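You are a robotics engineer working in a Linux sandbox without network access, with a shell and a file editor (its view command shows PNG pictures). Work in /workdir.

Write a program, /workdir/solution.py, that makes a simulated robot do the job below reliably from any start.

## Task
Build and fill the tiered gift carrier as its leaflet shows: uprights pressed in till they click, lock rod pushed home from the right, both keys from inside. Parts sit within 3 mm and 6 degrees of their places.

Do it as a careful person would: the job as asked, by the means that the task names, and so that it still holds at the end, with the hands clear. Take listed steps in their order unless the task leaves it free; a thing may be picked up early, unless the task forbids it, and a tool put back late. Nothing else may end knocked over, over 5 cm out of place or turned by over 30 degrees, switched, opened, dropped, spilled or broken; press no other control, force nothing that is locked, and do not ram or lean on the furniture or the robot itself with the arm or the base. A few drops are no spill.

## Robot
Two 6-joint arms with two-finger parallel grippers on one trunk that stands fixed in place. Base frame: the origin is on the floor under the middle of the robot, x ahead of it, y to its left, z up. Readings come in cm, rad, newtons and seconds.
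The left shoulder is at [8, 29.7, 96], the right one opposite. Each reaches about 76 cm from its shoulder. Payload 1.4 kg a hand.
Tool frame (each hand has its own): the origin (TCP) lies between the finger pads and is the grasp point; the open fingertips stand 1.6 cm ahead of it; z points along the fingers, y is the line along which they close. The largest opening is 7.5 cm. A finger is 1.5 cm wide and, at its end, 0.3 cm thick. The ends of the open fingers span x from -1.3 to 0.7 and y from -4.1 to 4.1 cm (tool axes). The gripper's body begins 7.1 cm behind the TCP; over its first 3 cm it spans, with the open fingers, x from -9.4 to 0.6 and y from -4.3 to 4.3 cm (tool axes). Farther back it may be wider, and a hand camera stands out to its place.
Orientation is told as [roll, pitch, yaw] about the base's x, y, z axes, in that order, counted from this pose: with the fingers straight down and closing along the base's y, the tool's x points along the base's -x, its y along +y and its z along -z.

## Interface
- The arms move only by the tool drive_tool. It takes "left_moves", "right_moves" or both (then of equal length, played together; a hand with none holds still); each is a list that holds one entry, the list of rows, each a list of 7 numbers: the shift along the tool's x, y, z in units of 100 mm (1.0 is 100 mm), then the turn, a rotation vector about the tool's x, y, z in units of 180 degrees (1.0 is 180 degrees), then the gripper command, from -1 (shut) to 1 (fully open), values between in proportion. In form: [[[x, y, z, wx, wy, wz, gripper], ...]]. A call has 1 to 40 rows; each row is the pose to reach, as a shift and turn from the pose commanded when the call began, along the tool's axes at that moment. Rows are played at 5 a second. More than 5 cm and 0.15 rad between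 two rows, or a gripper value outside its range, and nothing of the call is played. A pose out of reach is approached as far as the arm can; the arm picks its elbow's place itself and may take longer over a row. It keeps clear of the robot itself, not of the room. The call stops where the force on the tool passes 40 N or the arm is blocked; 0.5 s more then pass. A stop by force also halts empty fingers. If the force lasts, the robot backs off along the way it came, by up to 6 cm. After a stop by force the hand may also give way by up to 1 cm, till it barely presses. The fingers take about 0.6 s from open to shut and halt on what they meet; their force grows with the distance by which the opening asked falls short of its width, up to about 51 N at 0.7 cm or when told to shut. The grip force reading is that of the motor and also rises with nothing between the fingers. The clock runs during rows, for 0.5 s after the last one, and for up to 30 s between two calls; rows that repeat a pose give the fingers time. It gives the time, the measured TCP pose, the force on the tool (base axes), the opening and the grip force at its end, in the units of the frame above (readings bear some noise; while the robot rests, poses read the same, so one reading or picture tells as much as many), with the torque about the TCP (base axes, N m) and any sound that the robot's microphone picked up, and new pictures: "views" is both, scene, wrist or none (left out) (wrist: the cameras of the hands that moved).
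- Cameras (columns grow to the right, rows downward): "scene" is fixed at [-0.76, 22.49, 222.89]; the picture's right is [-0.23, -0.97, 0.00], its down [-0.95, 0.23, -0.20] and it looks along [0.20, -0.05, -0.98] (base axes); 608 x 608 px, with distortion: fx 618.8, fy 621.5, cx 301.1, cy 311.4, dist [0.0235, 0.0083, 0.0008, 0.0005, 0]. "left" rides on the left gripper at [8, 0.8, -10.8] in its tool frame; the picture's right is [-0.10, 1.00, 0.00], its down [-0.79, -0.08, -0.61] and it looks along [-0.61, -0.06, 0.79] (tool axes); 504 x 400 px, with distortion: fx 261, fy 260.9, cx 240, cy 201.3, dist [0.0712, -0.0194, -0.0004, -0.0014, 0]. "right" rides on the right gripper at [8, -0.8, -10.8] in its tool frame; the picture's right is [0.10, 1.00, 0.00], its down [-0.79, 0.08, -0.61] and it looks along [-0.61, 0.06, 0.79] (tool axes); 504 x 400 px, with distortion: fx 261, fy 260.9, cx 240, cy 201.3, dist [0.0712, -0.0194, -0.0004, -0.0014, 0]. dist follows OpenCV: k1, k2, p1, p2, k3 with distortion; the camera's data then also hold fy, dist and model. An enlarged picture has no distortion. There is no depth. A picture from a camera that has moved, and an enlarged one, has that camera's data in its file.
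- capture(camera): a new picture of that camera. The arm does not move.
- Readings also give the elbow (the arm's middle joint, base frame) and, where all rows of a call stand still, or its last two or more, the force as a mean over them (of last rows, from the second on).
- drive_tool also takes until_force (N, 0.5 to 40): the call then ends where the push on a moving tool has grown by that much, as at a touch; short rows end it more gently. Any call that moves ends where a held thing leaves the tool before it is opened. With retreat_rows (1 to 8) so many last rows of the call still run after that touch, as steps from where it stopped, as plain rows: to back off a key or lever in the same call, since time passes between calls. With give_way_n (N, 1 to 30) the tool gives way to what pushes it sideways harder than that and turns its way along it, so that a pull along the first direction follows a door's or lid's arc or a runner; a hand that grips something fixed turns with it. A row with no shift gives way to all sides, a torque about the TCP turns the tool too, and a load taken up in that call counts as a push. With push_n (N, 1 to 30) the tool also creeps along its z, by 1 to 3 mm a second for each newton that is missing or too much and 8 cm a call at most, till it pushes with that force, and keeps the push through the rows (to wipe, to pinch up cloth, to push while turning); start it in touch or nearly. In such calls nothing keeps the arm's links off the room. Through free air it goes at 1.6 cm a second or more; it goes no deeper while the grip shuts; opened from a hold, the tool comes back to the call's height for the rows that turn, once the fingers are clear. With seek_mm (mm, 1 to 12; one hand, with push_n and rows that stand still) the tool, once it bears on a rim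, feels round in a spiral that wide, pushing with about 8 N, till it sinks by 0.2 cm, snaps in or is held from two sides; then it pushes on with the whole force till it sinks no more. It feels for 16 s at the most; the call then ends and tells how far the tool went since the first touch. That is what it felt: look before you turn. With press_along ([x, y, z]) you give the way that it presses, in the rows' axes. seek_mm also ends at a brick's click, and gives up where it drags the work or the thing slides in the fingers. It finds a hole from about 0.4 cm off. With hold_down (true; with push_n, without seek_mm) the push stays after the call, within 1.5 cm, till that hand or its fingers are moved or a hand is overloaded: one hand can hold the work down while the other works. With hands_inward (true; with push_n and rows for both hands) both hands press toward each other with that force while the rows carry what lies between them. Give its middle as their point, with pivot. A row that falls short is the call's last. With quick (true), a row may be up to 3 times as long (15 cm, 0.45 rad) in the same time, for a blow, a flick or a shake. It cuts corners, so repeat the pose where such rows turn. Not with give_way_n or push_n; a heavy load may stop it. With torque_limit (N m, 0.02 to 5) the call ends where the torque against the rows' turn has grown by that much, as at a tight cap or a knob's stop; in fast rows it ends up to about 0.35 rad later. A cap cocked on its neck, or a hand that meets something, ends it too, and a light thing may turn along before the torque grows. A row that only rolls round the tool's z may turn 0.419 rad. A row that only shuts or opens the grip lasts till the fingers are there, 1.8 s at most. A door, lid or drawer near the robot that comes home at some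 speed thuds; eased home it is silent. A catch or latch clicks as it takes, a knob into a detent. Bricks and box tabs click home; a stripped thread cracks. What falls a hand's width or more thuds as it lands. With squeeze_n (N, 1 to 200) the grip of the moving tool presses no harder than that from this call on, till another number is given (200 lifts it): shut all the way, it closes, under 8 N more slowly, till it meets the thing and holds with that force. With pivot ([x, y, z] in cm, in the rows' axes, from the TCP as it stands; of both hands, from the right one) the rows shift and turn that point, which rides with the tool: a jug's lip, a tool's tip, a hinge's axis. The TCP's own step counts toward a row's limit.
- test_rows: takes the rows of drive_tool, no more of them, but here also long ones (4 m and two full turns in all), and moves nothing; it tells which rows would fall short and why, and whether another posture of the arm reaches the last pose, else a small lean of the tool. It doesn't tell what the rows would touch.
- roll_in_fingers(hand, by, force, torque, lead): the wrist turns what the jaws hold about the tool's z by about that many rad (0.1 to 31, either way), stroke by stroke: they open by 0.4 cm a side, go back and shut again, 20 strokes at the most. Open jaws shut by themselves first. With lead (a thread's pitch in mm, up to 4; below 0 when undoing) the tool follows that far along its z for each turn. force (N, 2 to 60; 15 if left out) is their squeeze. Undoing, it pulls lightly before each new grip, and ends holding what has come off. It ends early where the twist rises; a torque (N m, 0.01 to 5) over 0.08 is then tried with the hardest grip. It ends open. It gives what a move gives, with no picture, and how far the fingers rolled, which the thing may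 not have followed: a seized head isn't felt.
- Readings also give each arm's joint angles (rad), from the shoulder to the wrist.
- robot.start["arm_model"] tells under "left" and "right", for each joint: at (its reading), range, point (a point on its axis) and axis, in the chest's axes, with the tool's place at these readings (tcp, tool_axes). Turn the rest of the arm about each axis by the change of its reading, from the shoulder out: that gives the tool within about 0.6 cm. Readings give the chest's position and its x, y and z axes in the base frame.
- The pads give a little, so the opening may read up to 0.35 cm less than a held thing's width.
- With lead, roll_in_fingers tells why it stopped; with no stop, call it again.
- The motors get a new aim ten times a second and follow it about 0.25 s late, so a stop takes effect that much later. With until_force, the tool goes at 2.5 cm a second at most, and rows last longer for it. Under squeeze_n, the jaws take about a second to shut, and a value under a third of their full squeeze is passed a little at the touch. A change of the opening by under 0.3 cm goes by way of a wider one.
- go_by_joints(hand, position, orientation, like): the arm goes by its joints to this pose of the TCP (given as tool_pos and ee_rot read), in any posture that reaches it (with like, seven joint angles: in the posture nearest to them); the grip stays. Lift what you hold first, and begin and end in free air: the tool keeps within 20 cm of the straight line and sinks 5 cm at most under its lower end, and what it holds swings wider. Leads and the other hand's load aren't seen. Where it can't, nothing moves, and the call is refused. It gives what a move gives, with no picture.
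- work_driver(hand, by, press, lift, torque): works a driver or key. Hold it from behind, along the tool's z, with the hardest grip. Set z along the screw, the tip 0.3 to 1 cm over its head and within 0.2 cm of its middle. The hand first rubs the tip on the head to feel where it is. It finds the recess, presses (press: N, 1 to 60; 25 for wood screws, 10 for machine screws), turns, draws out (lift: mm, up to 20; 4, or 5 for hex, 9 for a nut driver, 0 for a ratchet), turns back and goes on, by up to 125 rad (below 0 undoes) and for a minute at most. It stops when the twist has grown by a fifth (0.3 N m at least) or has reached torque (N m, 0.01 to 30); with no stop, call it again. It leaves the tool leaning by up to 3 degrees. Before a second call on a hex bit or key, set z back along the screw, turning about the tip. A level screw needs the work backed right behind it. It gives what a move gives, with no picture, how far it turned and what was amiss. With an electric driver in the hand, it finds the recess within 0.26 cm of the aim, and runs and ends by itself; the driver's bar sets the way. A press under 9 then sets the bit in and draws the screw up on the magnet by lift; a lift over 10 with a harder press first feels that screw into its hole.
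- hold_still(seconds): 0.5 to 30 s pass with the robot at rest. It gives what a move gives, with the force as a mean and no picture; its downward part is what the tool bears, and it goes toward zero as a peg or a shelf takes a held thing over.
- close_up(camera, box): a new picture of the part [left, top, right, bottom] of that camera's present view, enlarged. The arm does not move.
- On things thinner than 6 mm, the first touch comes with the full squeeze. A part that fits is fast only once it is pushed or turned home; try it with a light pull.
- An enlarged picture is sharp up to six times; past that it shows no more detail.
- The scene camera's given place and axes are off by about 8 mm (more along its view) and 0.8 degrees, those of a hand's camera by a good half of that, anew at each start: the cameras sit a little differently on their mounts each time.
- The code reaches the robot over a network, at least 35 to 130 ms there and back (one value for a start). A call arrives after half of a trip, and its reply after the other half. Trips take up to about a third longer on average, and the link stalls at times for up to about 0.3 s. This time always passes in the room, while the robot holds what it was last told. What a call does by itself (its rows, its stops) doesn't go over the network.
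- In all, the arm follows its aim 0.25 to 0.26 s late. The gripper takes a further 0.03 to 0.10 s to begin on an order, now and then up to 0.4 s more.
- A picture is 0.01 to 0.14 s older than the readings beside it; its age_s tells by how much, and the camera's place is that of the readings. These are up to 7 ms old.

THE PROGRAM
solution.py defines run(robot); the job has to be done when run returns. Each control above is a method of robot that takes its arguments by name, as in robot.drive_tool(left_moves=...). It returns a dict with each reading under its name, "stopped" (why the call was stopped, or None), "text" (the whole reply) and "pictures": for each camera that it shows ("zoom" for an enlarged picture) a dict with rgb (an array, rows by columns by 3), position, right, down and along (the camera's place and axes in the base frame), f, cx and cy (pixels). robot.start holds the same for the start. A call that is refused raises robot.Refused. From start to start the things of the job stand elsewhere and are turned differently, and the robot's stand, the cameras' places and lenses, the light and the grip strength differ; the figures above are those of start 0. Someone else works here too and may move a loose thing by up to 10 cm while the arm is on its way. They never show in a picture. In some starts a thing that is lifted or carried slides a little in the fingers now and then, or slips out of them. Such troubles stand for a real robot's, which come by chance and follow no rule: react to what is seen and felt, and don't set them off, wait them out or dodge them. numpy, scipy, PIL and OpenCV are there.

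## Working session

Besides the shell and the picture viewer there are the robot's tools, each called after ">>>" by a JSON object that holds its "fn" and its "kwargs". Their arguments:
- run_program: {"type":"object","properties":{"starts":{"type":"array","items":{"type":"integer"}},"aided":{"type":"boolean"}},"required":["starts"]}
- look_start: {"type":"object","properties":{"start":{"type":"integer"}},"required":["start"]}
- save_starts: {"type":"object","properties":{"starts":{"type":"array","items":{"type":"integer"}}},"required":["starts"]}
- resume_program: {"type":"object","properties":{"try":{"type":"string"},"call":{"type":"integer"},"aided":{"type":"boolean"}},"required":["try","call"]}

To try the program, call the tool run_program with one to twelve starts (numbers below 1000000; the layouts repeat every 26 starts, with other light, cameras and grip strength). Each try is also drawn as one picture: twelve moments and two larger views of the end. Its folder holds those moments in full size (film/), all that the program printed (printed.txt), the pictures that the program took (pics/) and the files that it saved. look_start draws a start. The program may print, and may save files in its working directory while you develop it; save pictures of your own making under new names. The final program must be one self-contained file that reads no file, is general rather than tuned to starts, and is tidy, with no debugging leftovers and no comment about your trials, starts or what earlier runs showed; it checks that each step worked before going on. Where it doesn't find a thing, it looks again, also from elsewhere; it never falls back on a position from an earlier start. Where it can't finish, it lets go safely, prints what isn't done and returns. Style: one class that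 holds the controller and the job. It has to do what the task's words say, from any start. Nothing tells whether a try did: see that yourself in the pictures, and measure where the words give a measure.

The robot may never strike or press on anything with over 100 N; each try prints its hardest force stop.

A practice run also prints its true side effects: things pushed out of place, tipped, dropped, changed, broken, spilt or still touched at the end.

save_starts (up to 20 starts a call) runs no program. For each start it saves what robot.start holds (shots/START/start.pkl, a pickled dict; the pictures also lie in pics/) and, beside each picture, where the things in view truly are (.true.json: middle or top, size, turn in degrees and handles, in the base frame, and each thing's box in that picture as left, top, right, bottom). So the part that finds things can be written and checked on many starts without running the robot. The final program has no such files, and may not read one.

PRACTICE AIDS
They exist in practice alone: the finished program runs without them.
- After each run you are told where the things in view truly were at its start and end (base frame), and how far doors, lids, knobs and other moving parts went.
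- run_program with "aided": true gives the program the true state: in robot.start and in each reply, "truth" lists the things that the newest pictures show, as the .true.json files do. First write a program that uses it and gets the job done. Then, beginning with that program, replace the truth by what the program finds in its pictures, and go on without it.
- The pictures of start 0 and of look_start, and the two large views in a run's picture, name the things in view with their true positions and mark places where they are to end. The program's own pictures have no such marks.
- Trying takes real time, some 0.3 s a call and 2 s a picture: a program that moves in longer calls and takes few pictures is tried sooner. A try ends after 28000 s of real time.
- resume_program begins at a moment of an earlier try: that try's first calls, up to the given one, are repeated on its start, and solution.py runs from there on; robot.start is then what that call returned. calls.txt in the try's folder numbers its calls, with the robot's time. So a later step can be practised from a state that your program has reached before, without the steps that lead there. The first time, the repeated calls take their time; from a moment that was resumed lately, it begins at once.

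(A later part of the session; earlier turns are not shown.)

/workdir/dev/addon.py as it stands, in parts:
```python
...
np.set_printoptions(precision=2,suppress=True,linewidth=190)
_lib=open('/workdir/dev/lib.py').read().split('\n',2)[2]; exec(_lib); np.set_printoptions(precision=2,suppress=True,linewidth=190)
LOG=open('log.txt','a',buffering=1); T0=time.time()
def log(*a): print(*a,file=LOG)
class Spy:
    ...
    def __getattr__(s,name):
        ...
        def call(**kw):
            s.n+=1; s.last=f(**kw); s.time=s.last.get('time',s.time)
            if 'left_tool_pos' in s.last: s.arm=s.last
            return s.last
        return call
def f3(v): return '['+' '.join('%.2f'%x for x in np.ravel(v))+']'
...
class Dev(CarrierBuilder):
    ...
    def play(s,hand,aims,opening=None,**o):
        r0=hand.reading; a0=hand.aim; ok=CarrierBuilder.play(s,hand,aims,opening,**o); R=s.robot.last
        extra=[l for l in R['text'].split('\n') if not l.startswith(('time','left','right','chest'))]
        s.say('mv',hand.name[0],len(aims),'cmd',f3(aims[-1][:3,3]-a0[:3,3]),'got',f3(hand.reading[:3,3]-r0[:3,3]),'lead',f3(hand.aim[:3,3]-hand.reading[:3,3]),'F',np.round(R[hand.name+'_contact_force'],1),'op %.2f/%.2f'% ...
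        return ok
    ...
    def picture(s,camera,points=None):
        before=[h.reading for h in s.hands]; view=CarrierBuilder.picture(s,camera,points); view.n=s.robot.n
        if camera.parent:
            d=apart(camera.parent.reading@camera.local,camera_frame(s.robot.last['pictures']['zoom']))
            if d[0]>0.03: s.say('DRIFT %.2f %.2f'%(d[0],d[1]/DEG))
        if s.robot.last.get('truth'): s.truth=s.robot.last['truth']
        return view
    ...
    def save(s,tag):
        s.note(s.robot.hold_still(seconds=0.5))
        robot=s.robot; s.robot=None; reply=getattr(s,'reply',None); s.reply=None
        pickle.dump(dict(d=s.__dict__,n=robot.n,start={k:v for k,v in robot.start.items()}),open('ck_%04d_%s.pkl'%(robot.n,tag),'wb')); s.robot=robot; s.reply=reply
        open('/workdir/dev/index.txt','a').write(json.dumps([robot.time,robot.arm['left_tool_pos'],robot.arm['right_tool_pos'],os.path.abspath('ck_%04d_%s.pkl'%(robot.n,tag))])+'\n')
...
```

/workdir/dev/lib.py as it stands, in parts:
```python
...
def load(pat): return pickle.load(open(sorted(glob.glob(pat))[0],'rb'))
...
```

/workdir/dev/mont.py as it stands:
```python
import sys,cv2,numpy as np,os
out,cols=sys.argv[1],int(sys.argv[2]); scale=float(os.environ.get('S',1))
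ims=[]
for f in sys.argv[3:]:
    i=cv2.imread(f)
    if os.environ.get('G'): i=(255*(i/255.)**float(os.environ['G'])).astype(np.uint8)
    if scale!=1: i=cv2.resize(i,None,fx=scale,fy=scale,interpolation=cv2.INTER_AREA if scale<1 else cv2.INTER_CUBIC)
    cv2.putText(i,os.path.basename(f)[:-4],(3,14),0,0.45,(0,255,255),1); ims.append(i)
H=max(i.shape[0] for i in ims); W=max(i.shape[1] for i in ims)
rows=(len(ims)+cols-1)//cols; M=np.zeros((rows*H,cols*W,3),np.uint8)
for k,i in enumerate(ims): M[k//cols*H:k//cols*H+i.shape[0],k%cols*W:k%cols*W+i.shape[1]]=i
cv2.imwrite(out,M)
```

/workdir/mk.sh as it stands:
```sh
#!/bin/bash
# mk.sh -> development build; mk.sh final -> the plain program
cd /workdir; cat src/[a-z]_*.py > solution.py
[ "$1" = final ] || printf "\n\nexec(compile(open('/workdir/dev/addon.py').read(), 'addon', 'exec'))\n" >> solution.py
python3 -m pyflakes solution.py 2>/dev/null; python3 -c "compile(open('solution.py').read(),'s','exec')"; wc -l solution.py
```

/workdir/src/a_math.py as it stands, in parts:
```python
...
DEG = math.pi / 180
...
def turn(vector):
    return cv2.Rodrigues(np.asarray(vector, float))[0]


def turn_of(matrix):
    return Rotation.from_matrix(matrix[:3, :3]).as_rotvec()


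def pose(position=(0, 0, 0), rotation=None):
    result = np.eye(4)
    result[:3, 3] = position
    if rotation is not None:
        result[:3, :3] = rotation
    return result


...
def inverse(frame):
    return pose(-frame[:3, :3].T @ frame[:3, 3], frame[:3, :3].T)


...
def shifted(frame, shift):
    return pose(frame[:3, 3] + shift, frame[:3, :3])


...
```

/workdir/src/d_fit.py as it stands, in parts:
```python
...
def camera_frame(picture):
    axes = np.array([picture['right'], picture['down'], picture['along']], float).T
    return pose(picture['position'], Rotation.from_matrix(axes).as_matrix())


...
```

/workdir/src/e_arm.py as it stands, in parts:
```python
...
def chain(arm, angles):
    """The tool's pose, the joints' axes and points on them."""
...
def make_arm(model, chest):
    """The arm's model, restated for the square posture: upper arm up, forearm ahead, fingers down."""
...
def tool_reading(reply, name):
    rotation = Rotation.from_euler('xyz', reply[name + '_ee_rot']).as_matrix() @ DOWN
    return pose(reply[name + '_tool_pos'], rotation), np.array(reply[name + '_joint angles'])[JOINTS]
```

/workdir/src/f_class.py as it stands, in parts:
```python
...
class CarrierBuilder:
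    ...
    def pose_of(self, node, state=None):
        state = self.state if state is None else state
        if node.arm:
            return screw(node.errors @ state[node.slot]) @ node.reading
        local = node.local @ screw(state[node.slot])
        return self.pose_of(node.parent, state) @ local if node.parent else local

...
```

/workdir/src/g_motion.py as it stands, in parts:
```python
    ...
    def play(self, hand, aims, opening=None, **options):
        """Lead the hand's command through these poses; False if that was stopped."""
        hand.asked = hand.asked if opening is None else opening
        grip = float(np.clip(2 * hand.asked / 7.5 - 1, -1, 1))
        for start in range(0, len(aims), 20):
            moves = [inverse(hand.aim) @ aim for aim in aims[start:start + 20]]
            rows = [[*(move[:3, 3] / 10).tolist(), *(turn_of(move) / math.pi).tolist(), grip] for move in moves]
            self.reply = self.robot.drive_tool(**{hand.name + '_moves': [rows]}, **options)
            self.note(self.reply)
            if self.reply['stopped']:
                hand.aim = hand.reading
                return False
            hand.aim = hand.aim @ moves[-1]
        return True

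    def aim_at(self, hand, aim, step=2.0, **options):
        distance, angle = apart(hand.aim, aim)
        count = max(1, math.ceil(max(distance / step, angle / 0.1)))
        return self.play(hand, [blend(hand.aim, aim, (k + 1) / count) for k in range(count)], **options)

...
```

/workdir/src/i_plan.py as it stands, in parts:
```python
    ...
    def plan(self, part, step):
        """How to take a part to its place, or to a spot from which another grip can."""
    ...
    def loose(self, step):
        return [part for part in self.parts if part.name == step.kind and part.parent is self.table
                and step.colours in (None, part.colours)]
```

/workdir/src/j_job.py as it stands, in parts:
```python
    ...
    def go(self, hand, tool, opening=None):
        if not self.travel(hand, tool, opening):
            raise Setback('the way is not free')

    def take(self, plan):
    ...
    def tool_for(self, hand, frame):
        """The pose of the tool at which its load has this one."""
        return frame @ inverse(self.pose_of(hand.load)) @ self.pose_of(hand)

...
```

>>> {"fn": "run_program", "kwargs": {"starts": [1], "aided": true}}

```text
start 1: the program ran to its end; ended at 126 s after 73 calls; force stops 0; side effects: wk side0 is still touched; picture: runs/011_start1/film.png
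truly, at the start (base frame, cm): carrier base middle [45.4, -11.0, 75.2], turned -87.0 degrees; round-welled tray middle [43.4, 13.0, 76.2], turned -87.0 degrees; slotted tray middle [45.7, -32.9, 76.2], turned 1.0 degrees; little tea tin middle [44.9, 29.5, 75.3], turned -175.0 degrees; little tea tin middle [39.8, 39.4, 75.3], turned -145.0 degrees; little tea tin middle [32.3, 14.2, 75.3], turned -136.0 degrees; little tea tin middle [65.3, 34.8, 75.3], turned -110.0 degrees; wrapped tea finger middle [44.3, -49.9, 75.1], turned -156.0 degrees; wrapped tea finger middle [45.4, -60.3, 75.1], turned -60.0 degrees; wrapped tea finger middle [51.8, -48.3, 75.1], turned -8.0 degrees; carrier lid middle [59.1, 15.5, 75.7], turned -82.0 degrees; lock rod middle [59.7, -37.0, 74.5], turned -86.0 degrees; carrier handle bar middle [59.5, -8.3, 74.6], turned -89.0 degrees; brass handle key middle [36.8, -43.0, 74.8], turned -28.0 degrees; brass handle key middle [29.1, -47.7, 74.8], turned -33.0 degrees; carrier upright middle [31.6, -1.3, 74.6], turned -83.0 degrees
truly, at the end (base frame, cm): carrier base middle [45.3, -11.0, 75.2], turned -87.0 degrees; round-welled tray middle [43.4, 13.0, 76.2], turned -87.0 degrees; slotted tray middle [45.7, -32.9, 76.2], turned 1.0 degrees; little tea tin middle [44.9, 29.5, 75.3], turned -175.0 degrees; little tea tin middle [39.8, 39.4, 75.3], turned -145.0 degrees; little tea tin middle [32.3, 14.2, 75.3], turned -136.0 degrees; little tea tin middle [65.3, 34.8, 75.3], turned -110.0 degrees; wrapped tea finger middle [44.3, -49.9, 75.1], turned -156.0 degrees; wrapped tea finger middle [45.4, -60.3, 75.1], turned -60.0 degrees; wrapped tea finger middle [51.8, -48.3, 75.1], turned -8.0 degrees; carrier lid middle [59.1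, 15.5, 75.7], turned -82.0 degrees; lock rod middle [59.7, -37.0, 74.5], turned -86.0 degrees; carrier handle bar middle [59.5, -8.3, 74.6], turned -89.0 degrees; carrier upright middle [44.7, -2.5, 85.9], turned 93.0 degrees; carrier upright middle [33.2, -23.6, 74.6], turned -87.0 degrees; leaflet middle [80.0, 10.3, 87.3], turned -92.0 degrees
^^^^^^^^^^^^^^^^^^^^^^^^^^^^^^^^^^^^^^^^^^^^^^^^^^^^^^^^^^^^^^^^^^^^^^^^^
  File "addon", line 22, in play
  File "solution.py", line 943, in play
    self.reply = self.robot.drive_tool(**{hand.name + '_moves': [rows]}, **options)
                 ~~~~~~~~~~~~~~~~~~~~~^^^^^^^^^^^^^^^^^^^^^^^^^^^^^^^^^^^^^^^^^^^^^
  File "addon", line 12, in call
           ~~~~~~~~~~~~^^
Refused: row 1 steps farther than a row can; nothing moved
```

```bash
cd /workdir; cat runs/$(ls runs | tail -1)/log.txt | cut -c1-260
```

```text
   0    0.0    0 >survey
   1    0.0    1   see left f499 0.1s jaw:0.94/99(8.7) jaw:0.76/103(8.7)
   2    0.0    2   see right f496 0.2s jaw:0.99/94(5.9) jaw:0.94/97(5.6)
   2    0.0    2   >overview
   2    0.0    2     >park left
   2    0.0    2       >travel left [4.00 55.00 100.00]
   5   12.4    7         mv l 49 cmd [-27.37 43.63 1.47] got [-27.33 43.63 1.33] lead [-0.04 -0.00 0.14] F [ 0.9 -0.1  0.7] op 7.49/7.50  
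   5   12.4    7     >park right
   5   12.4    7       >travel right [4.00 -55.00 100.00]
   7   18.4   10         mv r 24 cmd [-21.30 -7.72 1.22] got [-21.25 -7.73 1.15] lead [-0.05 0.01 0.07] F [-0.8  0.1 -1. ] op 7.49/7.50  
  10   18.4   12     >find 
  10   18.4   22       see scene f1080 0.1s lid:0.99/426(4.1)
  10   18.4   22       see scene f1138 0.1s slotted:0.98/517(3.1)
  10   18.4   22       see scene f1080 0.1s bar:0.97/190(1.7)
  10   18.4   22       see scene f1080 0.1s round:0.97/521(1.0)
  10   18.4   23       see scene f1080 0.1s base:0.96/562(1.7)
  10   18.4   23       see scene f1080 0.1s upright:0.81/109(0.8)
  10   18.4   23       see scene f1080 0.1s upright:0.75/117(1.7)
  10   18.4   30       see scene f1061 0.0s tin:0.98/98(0.4)
  10   18.4   30       see scene f1138 0.1s rod:0.99/103(0.3)
  10   18.4   30       see scene f1138 0.1s finger:0.97/104(0.2)
  10   18.4   30       see scene f1061 0.0s tin:0.97/95(0.2)
  10   18.4   30       see scene f1080 0.0s tin:0.94/83(0.4)
  10   18.4   30       see scene f1080 0.0s tin:0.95/96(0.3)
  10   18.4   30       see scene f1138 0.0s finger:0.89/101(0.6)
  10   18.4   30       see scene f1138 0.1s finger:0.77/100(0.2)
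  10   18.4   33       see scene f1138 0.1s key:0.95/37(0.1)
  10   18.4   33       see scene f1138 0.1s key:0.94/36(0.1)
  10   18.4   34     see scene f1138 0.2s base:0.96/499(0.1) upright:0.75/61(0.2) upright:0.72/124(0.1) slotted:0.98/517(0.1) finger:0.89/101(0.3) finger:0.78/100(0.5) finger:0.97/104(0.5) rod:0.99/103(0.1) bar:0.97/67(0.2) key:0.94/37(0.4) key:0.94/36(0.3)
  10   18.4   34     see scene f1080 0.2s base:0.96/565(0.0) upright:0.81/109(0.0) upright:0.75/117(0.0) round:0.96/522(0.1) tin:0.98/66(0.1) tin:0.93/83(0.1) tin:0.95/96(0.1) slotted:0.98/458(0.0) finger:0.74/6(0.1) lid:0.99/427(0.1) rod:0.99/33(0.1) bar:0.97
  10   18.4   34     see scene f1061 0.1s base:0.94/170(0.1) upright:0.88/38(0.1) round:0.95/514(0.1) tin:0.97/95(0.0) tin:0.98/98(0.1) tin:0.90/82(0.1) tin:0.95/94(0.1) lid:0.99/380(0.0) bar:0.69/3(0.0)
  10   18.4   34   >park left
  10   18.4   34   >scan right  
  10   18.4   34     >travel right [38.00 -30.00 97.99] 
  12   49.0   44       mv r 37 cmd [33.99 25.00 -2.01] got [33.81 25.03 -1.92] lead [0.14 -0.02 -0.02] F [-1.7  0.4  0. ] op 7.49/7.50  
  13   49.0   45     see right f266 0.5s base:0.87/491(5.8) upright:0.97/75(6.5) upright:0.98/109(5.0) round:0.62/39(7.9) slotted:0.95/437(4.5) finger:0.68/81(3.6) finger:0.59/87(3.5) finger:0.81/43(3.3) lid:0.95/163(8.6) rod:0.84/45(4.5) bar:0.95/85(6.6) key:
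  13   49.0   45     >find 
  13   49.0   45   >scan right  
  13   49.0   45     >travel right [38.00 -5.00 97.74] 
  13   49.0   45   >park right
  13   49.0   45     >travel right [4.00 -55.00 100.00]
  15   58.3   49       mv r 37 cmd [-34.06 -24.54 1.89] got [-33.88 -24.59 1.83] lead [-0.04 0.03 0.04] F [-0.1 -0.3  1.4] op 7.49/7.50  
  15   58.3   49   >scan left  
  15   58.3   49     >travel left [38.00 30.00 97.74] 
  17   66.9   52       mv l 37 cmd [34.01 -25.01 -2.26] got [33.87 -24.92 -2.10] lead [0.14 -0.09 -0.04] F [-0.5  0.1  0.7] op 7.49/7.50  
  18   66.9   53     DRIFT 0.06 0.09
  18   66.9   53     see left f266 0.4s base:0.90/123(17.4) upright:0.85/35(14.3) round:0.83/416(12.1) tin:0.68/51(10.3) tin:0.92/83(9.4) tin:0.77/100(11.5) tin:0.76/72(10.0) lid:0.71/173(12.5) bar:0.92/86(17.8)
  18   66.9   53     >find 
  18   66.9   53   >scan left  
  18   66.9   53     >travel left [38.00 5.00 97.65] 
  19   68.5   53 >do left upright
  19   68.5   53   >plan upright left upright
  19   68.5   53   plan ('right', 'cost 0.69', '', 'w', 3.6, 'z', '[-0.09 0.62 -0.78]')
  19   68.5   53   >plan upright left upright
  19   68.5   54   plan ('right', 'cost 0.82', '', 'w', 3.6, 'z', '[-0.04 0.59 -0.81]')
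  19   68.5   54   >take upright
  19   68.5   54     >park left
  19   68.5   54       >travel left [4.00 55.00 100.00]
  21   77.2   57         mv l 37 cmd [-33.78 24.60 2.39] got [-33.75 24.52 2.15] lead [0.11 -0.02 0.20] F [ 0.4  0.3 -0.8] op 7.49/7.50  
  21   77.2   57     >travel right [32.57 -3.58 79.31] 
  22   78.1   57       mv r 1 cmd [0.00 0.00 0.00] got [-0.02 0.02 0.05] lead [-0.01 -0.03 0.01] F [ 0.4  0.6 -0.5] op 4.61/4.60  
  25   90.6   62       mv r 53 cmd [28.30 50.76 -20.28] got [28.49 50.77 -20.13] lead [-0.20 -0.03 -0.14] F [ 0.8  0.5 -0.7] op 4.61/4.60  
  26   90.6   64     DRIFT 0.14 0.28
  26   90.6   64     see right f266 0.3s base:0.95/172(9.7) upright:0.88/126(10.4) round:0.95/175(11.4) tin:0.99/11(16.5) tin:0.86/67(11.0)
  27   92.3   65     mv r 4 cmd [-0.80 2.49 -1.99] got [-1.09 2.33 -2.21] lead [0.09 0.13 0.08] F [-1.2 -0.7 -0.1] op 4.61/4.60  
  28   92.3   66     DRIFT 0.16 0.26
  28   92.3   66     see right f266 0.3s base:0.95/95(1.9) upright:0.85/126(1.6) round:0.97/66(2.1) tin:0.85/52(2.2)
  29   93.8   67     mv r 3 cmd [0.08 1.48 -1.39] got [0.08 1.46 -1.36] lead [0.09 0.15 0.05] F [-1.3 -0.4  0.2] op 4.61/4.60  
  29   93.8   67     >close_in right [32.01 -0.44 75.49]  
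  29   93.8   67     <close_in True
  30   95.3   67     mv r 1 cmd [0.00 0.00 0.00] got [0.12 0.13 0.03] lead [-0.03 0.02 0.02] F [0.2 0.5 1.4] op 3.49/0.00 {'squeeze_n': 200} 
  31   96.5   68     mv r 3 cmd [-0.03 -0.04 2.96] got [-0.25 -0.29 2.50] lead [0.19 0.27 0.48] F [-0.1  0.9 -1.1] op 3.49/0.00  
  32   96.5   69     DRIFT 0.14 0.31
  32   96.5   69     see right f266 0.2s base:0.95/72(1.0) upright:0.92/121(0.8) round:0.96/105(1.8) tin:0.85/31(1.7)
  32   96.5   69   >insert upright left upright
  32   96.5   69     >travel right [45.40 -3.54 85.91] 
  34  104.8   74       mv r 33 cmd [13.38 -3.44 7.59] got [13.40 -3.07 8.03] lead [0.17 -0.09 0.04] F [-0.9  0.4  0.3] op 3.49/0.00  
  34  104.8   74     >line_up right [-8.70 0.00 4.80]  
  34  104.8   74       >close_in right [45.40 -3.54 85.91]   
  34  104.8   74       <close_in True
  35  104.8   75       DRIFT 0.09 0.31
  35  104.8   75       see right f494 0.3s base:0.90/90(2.8) upright:0.97/106(0.7) round:0.99/44(4.2) lid:0.94/72(4.7)
  36  104.8   76       see scene f2890 0.3s base:0.87/239(0.1) upright:0.80/93(0.6) round:0.94/198(0.2) bar:0.97/128(0.1)
  36  104.8   76     off [0.26 0.18 -0.02][0.39 0.02 0.44] held [-4.92 -0.02 5.68][-162.48 0.26 -76.76]
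  36  104.8   76     >line_up right [-8.70 0.00 3.35]  
  36  104.8   76       >close_in right [45.36 -3.61 84.56]   
  37  106.3   77         mv r 1 cmd [0.15 -0.24 -1.42] got [0.27 -0.28 -1.36] lead [0.04 -0.06 -0.02] F [-0.5  0.6 -0.4] op 3.49/0.00  
  38  107.0   78         mv r 1 cmd [-0.12 0.04 -0.06] got [-0.04 0.02 -0.05] lead [-0.04 -0.04 -0.03] F [-0.5 -0.6 -0.7] op 3.49/0.00  
  39  107.8   78         mv r 1 cmd [-0.08 0.02 -0.01] got [-0.02 0.02 -0.03] lead [-0.10 -0.04 -0.00] F [ 1.  -0.8  0.1] op 3.49/0.00  
  40  108.8   79         mv r 1 cmd [-0.06 0.00 0.02] got [-0.14 0.09 -0.15] lead [-0.02 -0.12 0.17] F [-0.3  0.6 -0.3] op 3.49/0.00  
  41  109.5   79         mv r 1 cmd [0.08 -0.09 0.17] got [0.09 -0.15 0.03] lead [-0.04 -0.06 0.31] F [-0.4  0.5 -1. ] op 3.49/0.00  
  42  110.3   80         mv r 1 cmd [-0.01 0.06 0.14] got [-0.05 0.03 0.11] lead [0.00 -0.03 0.34] F [ 0.1  0.8 -0.4] op 3.49/0.00  
  42  110.3   80       <close_in False
  43  110.3   80       DRIFT 0.10 0.28
  43  110.3   81       see right f499 0.2s base:0.97/95(0.4) upright:0.96/105(0.0) round:0.97/32(0.3) lid:0.89/52(0.2)
  44  110.3   82       see scene f2941 0.1s base:0.93/242(0.0) upright:0.80/93(0.2) round:0.93/192(0.1) bar:0.97/119(0.1)
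  44  110.3   82     off [-0.04 0.04 -0.03][0.36 0.05 0.08] held [-4.92 -0.02 5.68][-162.48 0.28 -76.75]
  44  110.3   82     >advance right [45.35 -3.60 83.02] 
  45  111.7   82       mv r 2 cmd [-0.00 0.04 -0.79] got [0.14 0.09 -0.29] lead [-0.14 -0.08 -0.16] F [ 0.9 -0.4  1.6] op 3.49/0.00  
  46  112.6   83       mv r 2 cmd [-0.14 -0.05 -0.80] got [-0.06 0.02 -0.11] lead [-0.22 -0.16 -0.85] F [ 0.9 -1.1  3.6] op 3.49/0.00  
  47  113.4   84       mv r 1 cmd [-0.00 -0.00 1.19] got [-0.22 -0.09 0.07] lead [-0.00 -0.07 0.27] F [0.8 0.7 0.2] op 3.49/0.00  
  47  113.4   84     <advance 1.11
  47  113.4   84     >line_up right [-8.70 0.00 3.35]  
  47  113.4   84       >close_in right [45.35 -3.60 84.57]   
  48  114.1   85         mv r 1 cmd [0.13 0.02 0.36] got [-0.04 -0.02 0.14] lead [0.17 -0.03 0.49] F [-0.5  0.2 -1.7] op 3.49/0.00  
  49  114.9   85         mv r 1 cmd [0.17 0.03 0.22] got [0.09 0.02 0.12] lead [0.24 -0.01 0.59] F [-0.2  0.2 -1. ] op 3.49/0.00  
  50  115.7   86         mv r 1 cmd [0.08 0.01 0.10] got [0.03 -0.06 0.02] lead [0.29 0.06 0.67] F [-0.3  0.4 -1. ] op 3.49/0.00  
  51  116.5   86         mv r 1 cmd [0.05 0.07 0.08] got [0.05 0.07 0.07] lead [0.29 0.06 0.69] F [ 0.4 -1.3  0.2] op 3.49/0.00  
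  51  116.5   86       <close_in True
  52  116.5   87       DRIFT 0.12 0.37
  52  116.5   87       see right f499 0.2s base:0.96/97(0.4) upright:0.97/105(0.0) round:0.96/33(0.3) lid:0.87/53(0.3)
  53  116.5   88       see scene f2941 0.1s base:0.92/245(0.0) upright:0.81/92(0.2) round:0.93/192(0.1) bar:0.97/119(0.0)
  53  116.5   88     off [-0.03 -0.02 -0.02][0.06 0.23 0.09] held [-4.92 -0.02 5.68][-162.45 0.41 -76.74]
  53  116.5   88     >advance right [45.34 -3.59 83.03] 
  54  117.9   88       mv r 2 cmd [-0.02 -0.00 -0.79] got [0.32 0.09 -0.13] lead [-0.05 -0.03 0.02] F [-0.7  0.   0.5] op 3.49/0.00  
  55  118.8   89       mv r 2 cmd [-0.34 -0.09 -0.80] got [-0.18 0.09 -0.28] lead [-0.20 -0.20 -0.50] F [-1.5 -0.4  0.8] op 3.49/0.00  
  56  119.6   90       mv r 1 cmd [-0.00 0.00 1.18] got [-0.30 -0.10 0.16] lead [0.10 -0.10 0.52] F [ 1.5  0.7 -1.6] op 3.49/0.00  
  56  119.6   90     <advance 1.11
  56  119.6   90     >line_up right [-8.70 0.00 3.35]  
  56  119.6   90       >close_in right [45.34 -3.59 84.58]   
  57  120.3   90         mv r 1 cmd [0.13 -0.08 0.27] got [0.06 -0.16 0.19] lead [0.17 -0.02 0.61] F [-2.2  1.3 -0.5] op 3.49/0.00  
  58  121.1   91         mv r 1 cmd [0.07 0.08 0.08] got [0.10 -0.02 0.05] lead [0.13 0.08 0.64] F [-1.1 -0.1 -0.5] op 3.49/0.00  
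  59  121.8   91         mv r 1 cmd [-0.03 0.10 0.03] got [-0.06 0.12 0.13] lead [0.16 0.06 0.54] F [ 0.8  0.6 -0.6] op 3.49/0.00  
  59  121.8   91       <close_in True
  60  121.8   92       DRIFT 0.10 0.29
  60  121.8   92       see right f497 0.2s base:0.92/97(0.4) upright:0.96/106(0.0) round:0.95/35(0.5) lid:0.75/55(0.3)
  61  121.8   93       see scene f2941 0.1s base:0.92/246(0.0) upright:0.76/92(0.3) round:0.93/192(0.1) bar:0.98/119(0.0)
  61  121.8   93     off [-0.04 0.01 0.09][-0.05 0.15 0.10] held [-4.93 -0.02 5.67][-162.42 0.45 -76.75]
  61  121.8   93     >advance right [45.34 -3.59 83.04] 
  62  123.3   94       mv r 2 cmd [0.02 0.02 -0.79] got [0.16 0.09 -0.24] lead [0.03 -0.02 -0.18] F [-0.8 -0.3  0.1] op 3.49/0.00  
  63  124.3   94       mv r 2 cmd [-0.14 -0.07 -0.80] got [0.06 -0.01 -0.31] lead [-0.02 -0.05 -1.30] F [ 0.1 -1.2  2.6] op 3.49/0.00  
  64  125.0   95       mv r 1 cmd [-0.00 0.00 1.03] got [-0.36 -0.07 0.88] lead [0.10 0.15 3.88] F [ 1.7 -1.  -1.2] op 3.49/0.00  
  64  125.0   95     <advance 1.08
  64  125.0   95     >line_up right [-8.70 0.00 3.35]  
  64  125.0   95       >close_in right [45.34 -3.59 84.59]   
  64  125.0   95       <close_in False
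  65  125.0   95       DRIFT 0.05 0.36
  65  125.0   96       see right f499 0.2s base:0.92/95(0.8) upright:0.96/105(0.0) round:0.96/34(1.1) lid:0.83/56(1.0)
  66  125.0   97       see scene f2916 0.1s base:0.93/250(0.0) upright:0.81/113(0.2) round:0.93/196(0.1) bar:0.97/119(0.0)
  66  125.0   97       >close_in right [45.33 -3.58 84.58]   
  66  125.0   97       <close_in False
  67  125.0   97       DRIFT 0.07 0.35
  67  125.0   97       see right f499 0.1s base:0.93/95(0.0) upright:0.97/105(0.0) round:0.96/34(0.1) lid:0.83/56(0.1)
  68  125.0   98       see scene f2941 0.1s base:0.95/250(0.0) upright:0.84/113(0.0) round:0.93/187(0.0) bar:0.97/117(0.0)
  68  125.0   98       >close_in right [45.33 -3.58 84.58]   
  68  125.0   98       <close_in False
  69  125.0   98       DRIFT 0.07 0.35
  69  125.0   98       see right f499 0.1s base:0.92/95(0.0) upright:0.97/105(0.0) round:0.96/34(0.0) lid:0.84/56(0.0)
  70  125.0   99       see scene f2941 0.1s base:0.94/250(0.0) upright:0.85/113(0.0) round:0.93/187(0.0) bar:0.97/117(0.0)
  70  125.0   99       >close_in right [45.33 -3.57 84.58]   
  70  125.0   99       <close_in False
  71  125.0  100       DRIFT 0.07 0.35
  71  125.0  100       see right f499 0.1s base:0.94/95(0.0) upright:0.97/105(0.0) round:0.96/34(0.0) lid:0.81/56(0.0)
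  72  125.0  100       see scene f2941 0.1s base:0.94/250(0.0) upright:0.86/113(0.0) round:0.93/187(0.0) bar:0.97/117(0.0)
  72  125.0  101     off [-0.05 0.20 0.41][0.74 -0.17 -0.00] held [-4.93 -0.02 5.66][-162.41 0.37 -76.82]
  72  125.0  101     >advance right [45.33 -3.57 83.02] 
Traceback (most recent call last):
  File "addon", line 81, in run
  File "<string>", line 6, in main
  File "addon", line 54, in method
  File "solution.py", line 1412, in do
    return self.insert(plan, step)
           ~~~~~~~~~~~^^^^^^^^^^^^
  File "addon", line 54, in method
  File "solution.py", line 1395, in insert
    left = self.advance(hand, self.tool_for(hand, base @ goal), base[:3, :3] @ way)
  File "addon", line 54, in method
  File "solution.py", line 1360, in advance
    self.glide(hand, shifted(tool, -way * ahead), 0.5)
    ~~~~~~~~~~^^^^^^^^^^^^^^^^^^^^^^^^^^^^^^^^^^^^^^^^
  File "solution.py", line 958, in glide
    return self.aim_at(hand, self.reading_for(hand, tool) @ inverse(hand.reading) @ hand.aim, step, **options)
           ~~~~~~~~~~~^^^^^^^^^^^^^^^^^^^^^^^^^^^^^^^^^^^^^^^^^^^^^^^^^^^^^^^^^^^^^^^^^^^^^^^^^^^^^^^^^^^^^^^^
  File "solution.py", line 954, in aim_at
    return self.play(hand, [blend(hand.aim, aim, (k + 1) / count) for k in range(count)], **options)
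           ~~~~~~~~~^^^^^^^^^^^^^^^^^^^^^^^^^^^^^^^^^^^^^^^^^^^^^^^^^^^^^^^^^^^^^^^^^^^^^^^^^^^^^^^^
  File "addon", line 22, in play
  File "solution.py", line 943, in play
    self.reply = self.robot.drive_tool(**{hand.name + '_moves': [rows]}, **options)
                 ~~~~~~~~~~~~~~~~~~~~~^^^^^^^^^^^^^^^^^^^^^^^^^^^^^^^^^^^^^^^^^^^^^
  File "addon", line 12, in call
Refused: row 1 steps farther than a row can; nothing moved
```

```bash
cd /workdir/runs/011_start1; python3 ../../dev/mont.py ../../tmp/a.png 3 v0013.jpg v0026.jpg v0032.jpg v0043.jpg v0044.jpg v0065.jpg; ls pics | head -40; cat pics/*right*.json | head -40; head -c 600 pics/$(ls pics | grep json | tail -3 | head -1)
```

```text
000_left.json
000_left.png
000_right.json
000_right.png
000_scene.json
000_scene.png
001_zoom.json
001_zoom.png
002_zoom.json
002_zoom.png
011_zoom.json
011_zoom.png
012_zoom.json
012_zoom.png
013_zoom.json
013_zoom.png
017_zoom.json
017_zoom.png
024_zoom.json
024_zoom.png
036_zoom.json
036_zoom.png
038_zoom.json
038_zoom.png
043_zoom.json
043_zoom.png
047_zoom.json
047_zoom.png
048_zoom.json
048_zoom.png
056_zoom.json
056_zoom.png
057_zoom.json
057_zoom.png
066_zoom.json
066_zoom.png
067_zoom.json
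067_zoom.png
075_zoom.json
075_zoom.png
{"position": [17.48, -47.86, 109.61], "right": [-0.0933, 0.9955, -0.0203], "down": [0.7921, 0.0865, 0.6042], "along": [0.6032, 0.0403, -0.7966], "f": 261.0, "cx": 240.0, "cy": 201.3, "fy": 260.9, "dist": [0.0712, -0.0194, -0.0004, -0.0014, 0], "model": "radial", "age_s": 0.108}{"position": [24.23, 7.81, 188.15], "right": [-0.6086, -0.7935, 0.0], "down": [-0.7693, 0.59, -0.2451], "along": [0.1945, -0.1492, -0.9695], "f": 2941.9, "cx": 431.7, "cy": 185.1, "age_s": 0.101}
```

View /workdir/tmp/a.png

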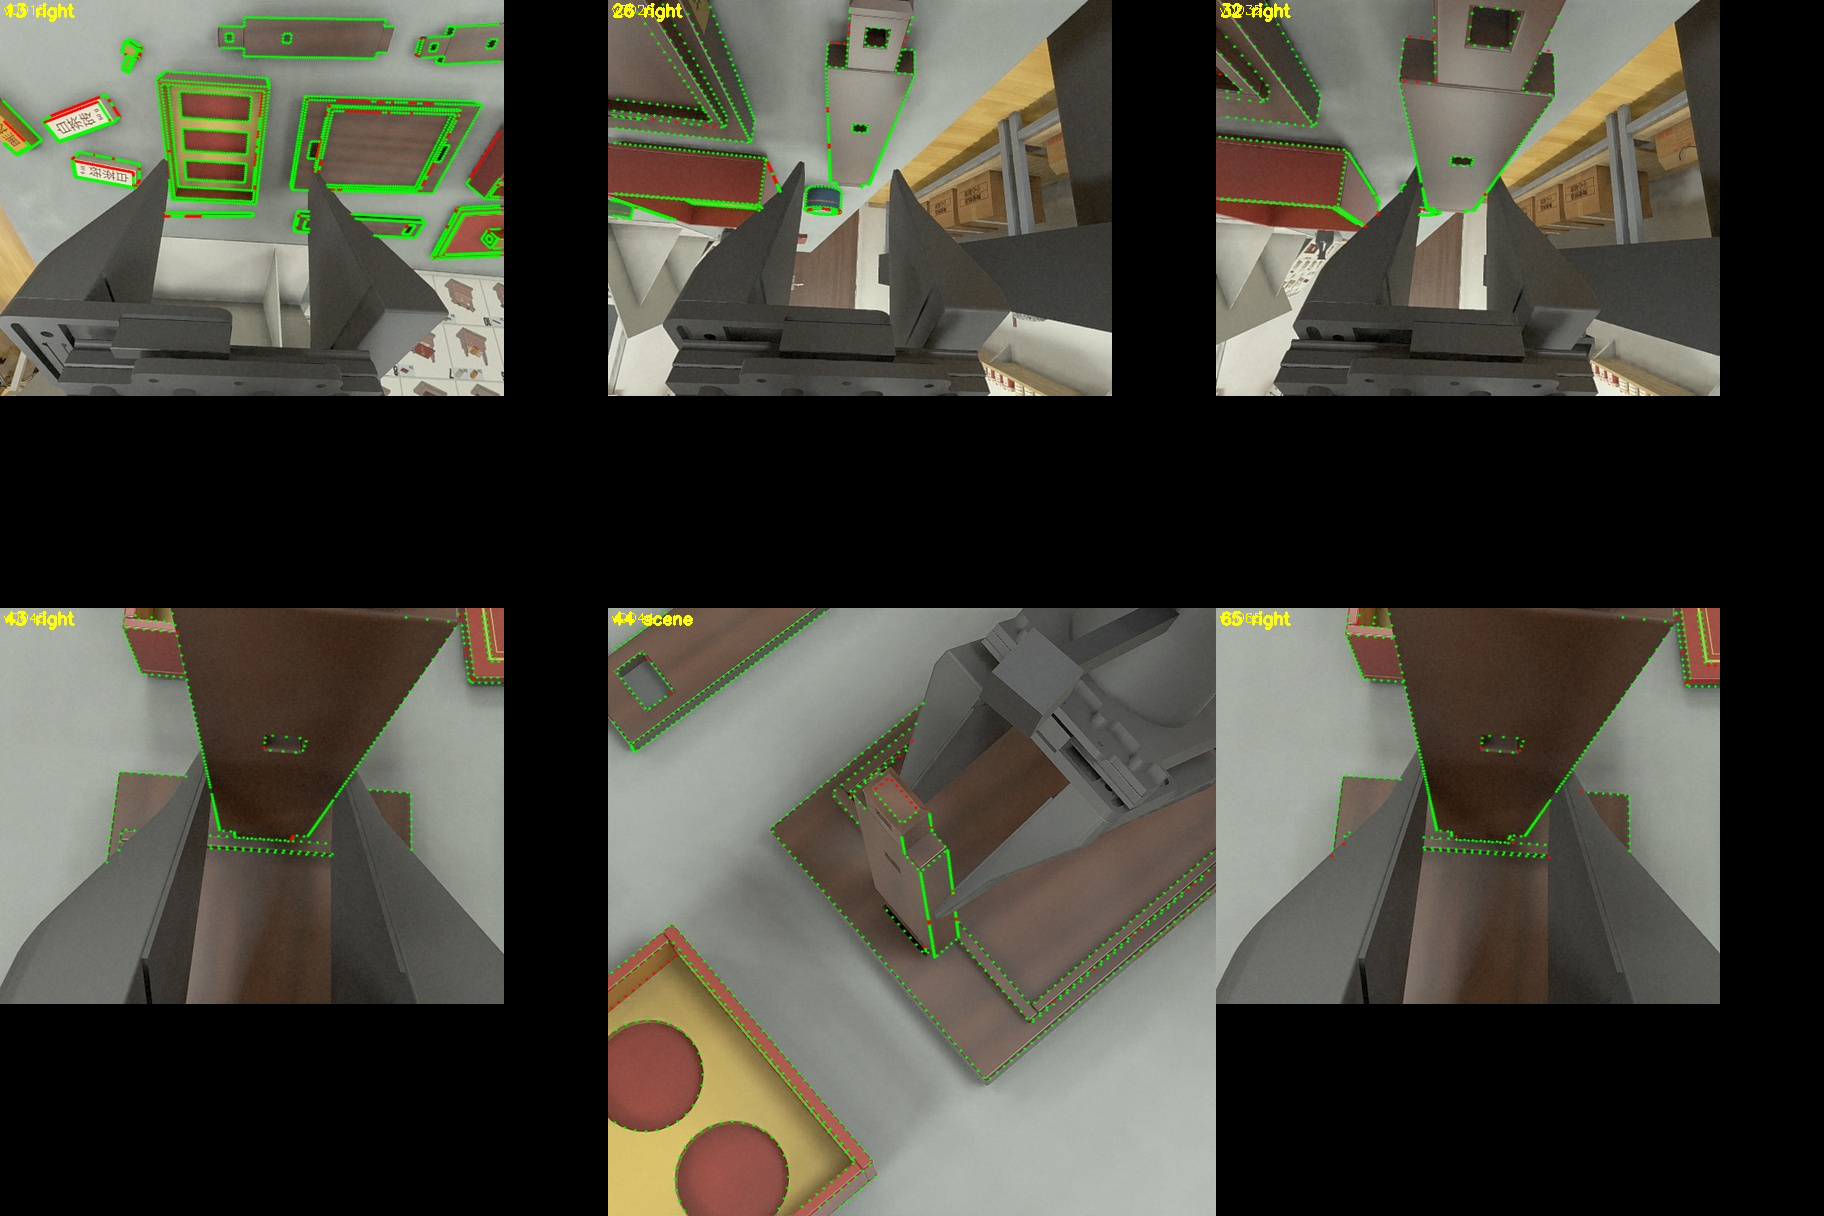

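```bash
cd /workdir; cat > tmp/t16.py <<'EOF'
exec(open('dev/lib.py').read())
st=pickle.load(open('shots/4/start.pkl','rb'))
for run in ('005_start4','006_start4'):
  for h in ('left','right'):
    arm=make_arm(st['arm_model'][h],pose(st['chest position'])); A=[];B=[];C=[]
    for f in sorted(glob.glob(f'runs/{run}/s*.pkl')):
        d=load(f)
        if d.get('cam')!=h: continue
        T,q=tool_reading(d['r'],h); cam=camera_frame(d['pic']); K=chain(arm,q)[0]
        A.append(inverse(T)@cam); B.append(inverse(K)@cam); C.append(inverse(K)@T)
    if len(A)<3: continue
    for n,L in (('read->cam',A),('fk->cam',B),('fk->read',C)):
        D=np.array([np.r_[(M@inverse(L[0]))[:3,3],turn_of(M@inverse(L[0]))/DEG] for M in L])
        print(run,h,n,len(L),'sd',D.std(0))
EOF
python3 tmp/t16.py
```

```text
005_start4 left read->cam 22 sd [0.025 0.043 0.035 0.05  0.027 0.033]
005_start4 left fk->cam 22 sd [0.031 0.045 0.03  0.068 0.051 0.051]
005_start4 left fk->read 22 sd [0.029 0.03  0.025 0.07  0.066 0.047]
005_start4 right read->cam 12 sd [0.043 0.028 0.022 0.036 0.036 0.025]
005_start4 right fk->cam 12 sd [0.063 0.037 0.021 0.049 0.041 0.047]
005_start4 right fk->read 12 sd [0.03  0.032 0.021 0.048 0.047 0.056]
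006_start4 left read->cam 22 sd [0.02  0.041 0.019 0.043 0.034 0.054]
006_start4 left fk->cam 22 sd [0.023 0.043 0.022 0.043 0.039 0.068]
006_start4 left fk->read 22 sd [0.02  0.029 0.024 0.059 0.053 0.055]
006_start4 right read->cam 18 sd [0.052 0.026 0.02  0.041 0.033 0.041]
006_start4 right fk->cam 18 sd [0.051 0.031 0.022 0.052 0.038 0.062]
006_start4 right fk->read 18 sd [0.026 0.028 0.019 0.054 0.057 0.049]
```

```bash
cd /workdir; python3 - <<'EOF'
p='/workdir/src/g_motion.py'; s=open(p).read()
s=s.replace("hand.aim = hand.aim @ moves[-1]","hand.aim = hand.aim @ pose(moves[-1][:3, 3], turn(turn_of(moves[-1])))")
open(p,'w').write(s)
p='/workdir/dev/addon.py'; s=open(p).read()
s=s.replace("""            if 'left_tool_pos' in s.last: s.arm=s.last
""","""            if 'left_tool_pos' in s.last: s.arm=s.last
            pickle.dump(dict(n=s.n,name=name,kw=kw,r={k:v for k,v in s.last.items() if k!='pictures'},cams={k:camera_frame(p) for k,p in (s.last.get('pictures') or {}).items()}),RAW); RAW.flush()
""").replace("def log(*a)","RAW=open('raw.pkl','ab')\ndef log(*a)")
s=s.replace("""        extra=[l for""","""        pickle.dump(dict(n=s.robot.n,name='aim',hand=hand.name,aim=hand.aim,a0=a0,r0=r0,reading=hand.reading,q=hand.angles,load=hand.load and hand.load.name,rows=len(aims)),RAW)
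        extra=[l for""")
open(p,'w').write(s)
p='/workdir/dev/lib.py'; s=open(p).read()
s+='''def raw(run):
    out=[]; f=open(sorted(glob.glob('/workdir/runs/%s*/raw.pkl'%run))[0],'rb')
    try:
        while True: out.append(pickle.load(f))
    except EOFError: return out
'''
open(p,'w').write(s)
EOF
cat > dev/conf.py <<'EOF'
WRAP='survey overview scan take plan withdraw let_go set_down advance line_up insert do park travel close_in find'.split()
STOP=1
def main(c):
    if c.done==0:
        step=c.steps[0]; plan=min((c.plan(p,step) for p in c.loose(step)),key=lambda p:p.cost); c.take(plan); hand=plan.hand
        c.go(hand,c.tool_for(hand,c.pose_of(c.base)@shifted(plan.path[0],2*Z))); c.plan_=plan; c.done=0.5; c.save('hover')
    hand=c.plan_.hand; rng=np.random.default_rng(0); home=hand.aim
    for k in range(70):
        d=rng.normal(size=3)*[0.1,0.3,0.7][k%3]
        tgt=shifted(home,d)@pose(rotation=turn(rng.normal(size=3)*np.linalg.norm(d)*0.02))
        c.aim_at(hand,tgt,0.5)
        if k%4==0: c.picture(hand.camera)
        if k%7==0: c.aim_at(hand,tgt)
EOF
./mk.sh; ls runs/011_start1/ck*
```

```text
1425 solution.py
runs/011_start1/ck_0019_survey.pkl
```

>>> {"fn": "resume_program", "kwargs": {"try": "011_start1", "call": 19, "aided": true}}

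```text
start 1: the program ran to its end; ended at 191 s after 117 calls; force stops 0; side effects: wk side0 is still touched; picture: runs/012_start1/film.png
truly, at the start (base frame, cm): carrier base middle [45.4, -11.0, 75.2], turned -87.0 degrees; round-welled tray middle [43.4, 13.0, 76.2], turned -87.0 degrees; slotted tray middle [45.7, -32.9, 76.2], turned 1.0 degrees; little tea tin middle [44.9, 29.5, 75.3], turned -175.0 degrees; little tea tin middle [39.8, 39.4, 75.3], turned -145.0 degrees; little tea tin middle [32.3, 14.2, 75.3], turned -136.0 degrees; little tea tin middle [65.3, 34.8, 75.3], turned -110.0 degrees; wrapped tea finger middle [44.3, -49.9, 75.1], turned -156.0 degrees; wrapped tea finger middle [45.4, -60.3, 75.1], turned -60.0 degrees; wrapped tea finger middle [51.8, -48.3, 75.1], turned -8.0 degrees; carrier lid middle [59.1, 15.5, 75.7], turned -82.0 degrees; lock rod middle [59.7, -37.0, 74.5], turned -86.0 degrees; carrier handle bar middle [59.5, -8.3, 74.6], turned -89.0 degrees; brass handle key middle [36.8, -43.0, 74.8], turned -28.0 degrees; brass handle key middle [29.1, -47.7, 74.8], turned -33.0 degrees; carrier upright middle [31.6, -1.3, 74.6], turned -83.0 degrees
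truly, at the end (base frame, cm): carrier base middle [45.4, -11.0, 75.2], turned -87.0 degrees; round-welled tray middle [43.4, 13.0, 76.2], turned -87.0 degrees; slotted tray middle [45.7, -32.9, 76.2], turned 1.0 degrees; little tea tin middle [44.9, 29.5, 75.3], turned -175.0 degrees; little tea tin middle [39.8, 39.4, 75.3], turned -145.0 degrees; little tea tin middle [32.3, 14.2, 75.3], turned -136.0 degrees; little tea tin middle [65.3, 34.8, 75.3], turned -110.0 degrees; wrapped tea finger middle [44.3, -49.9, 75.1], turned -156.0 degrees; wrapped tea finger middle [45.4, -60.3, 75.1], turned -60.0 degrees; wrapped tea finger middle [51.8, -48.3, 75.1], turned -8.0 degrees; carrier lid middle [59.1, 15.5, 75.7], turned -82.0 degrees; lock rod middle [59.7, -37.0, 74.5], turned -86.0 degrees; carrier handle bar middle [59.5, -8.3, 74.6], turned -89.0 degrees; carrier upright middle [44.6, -2.1, 88.4], turned 94.0 degrees; carrier upright middle [33.2, -23.6, 74.6], turned -87.0 degrees; leaflet middle [80.0, 10.3, 87.3], turned -92.0 degrees
```

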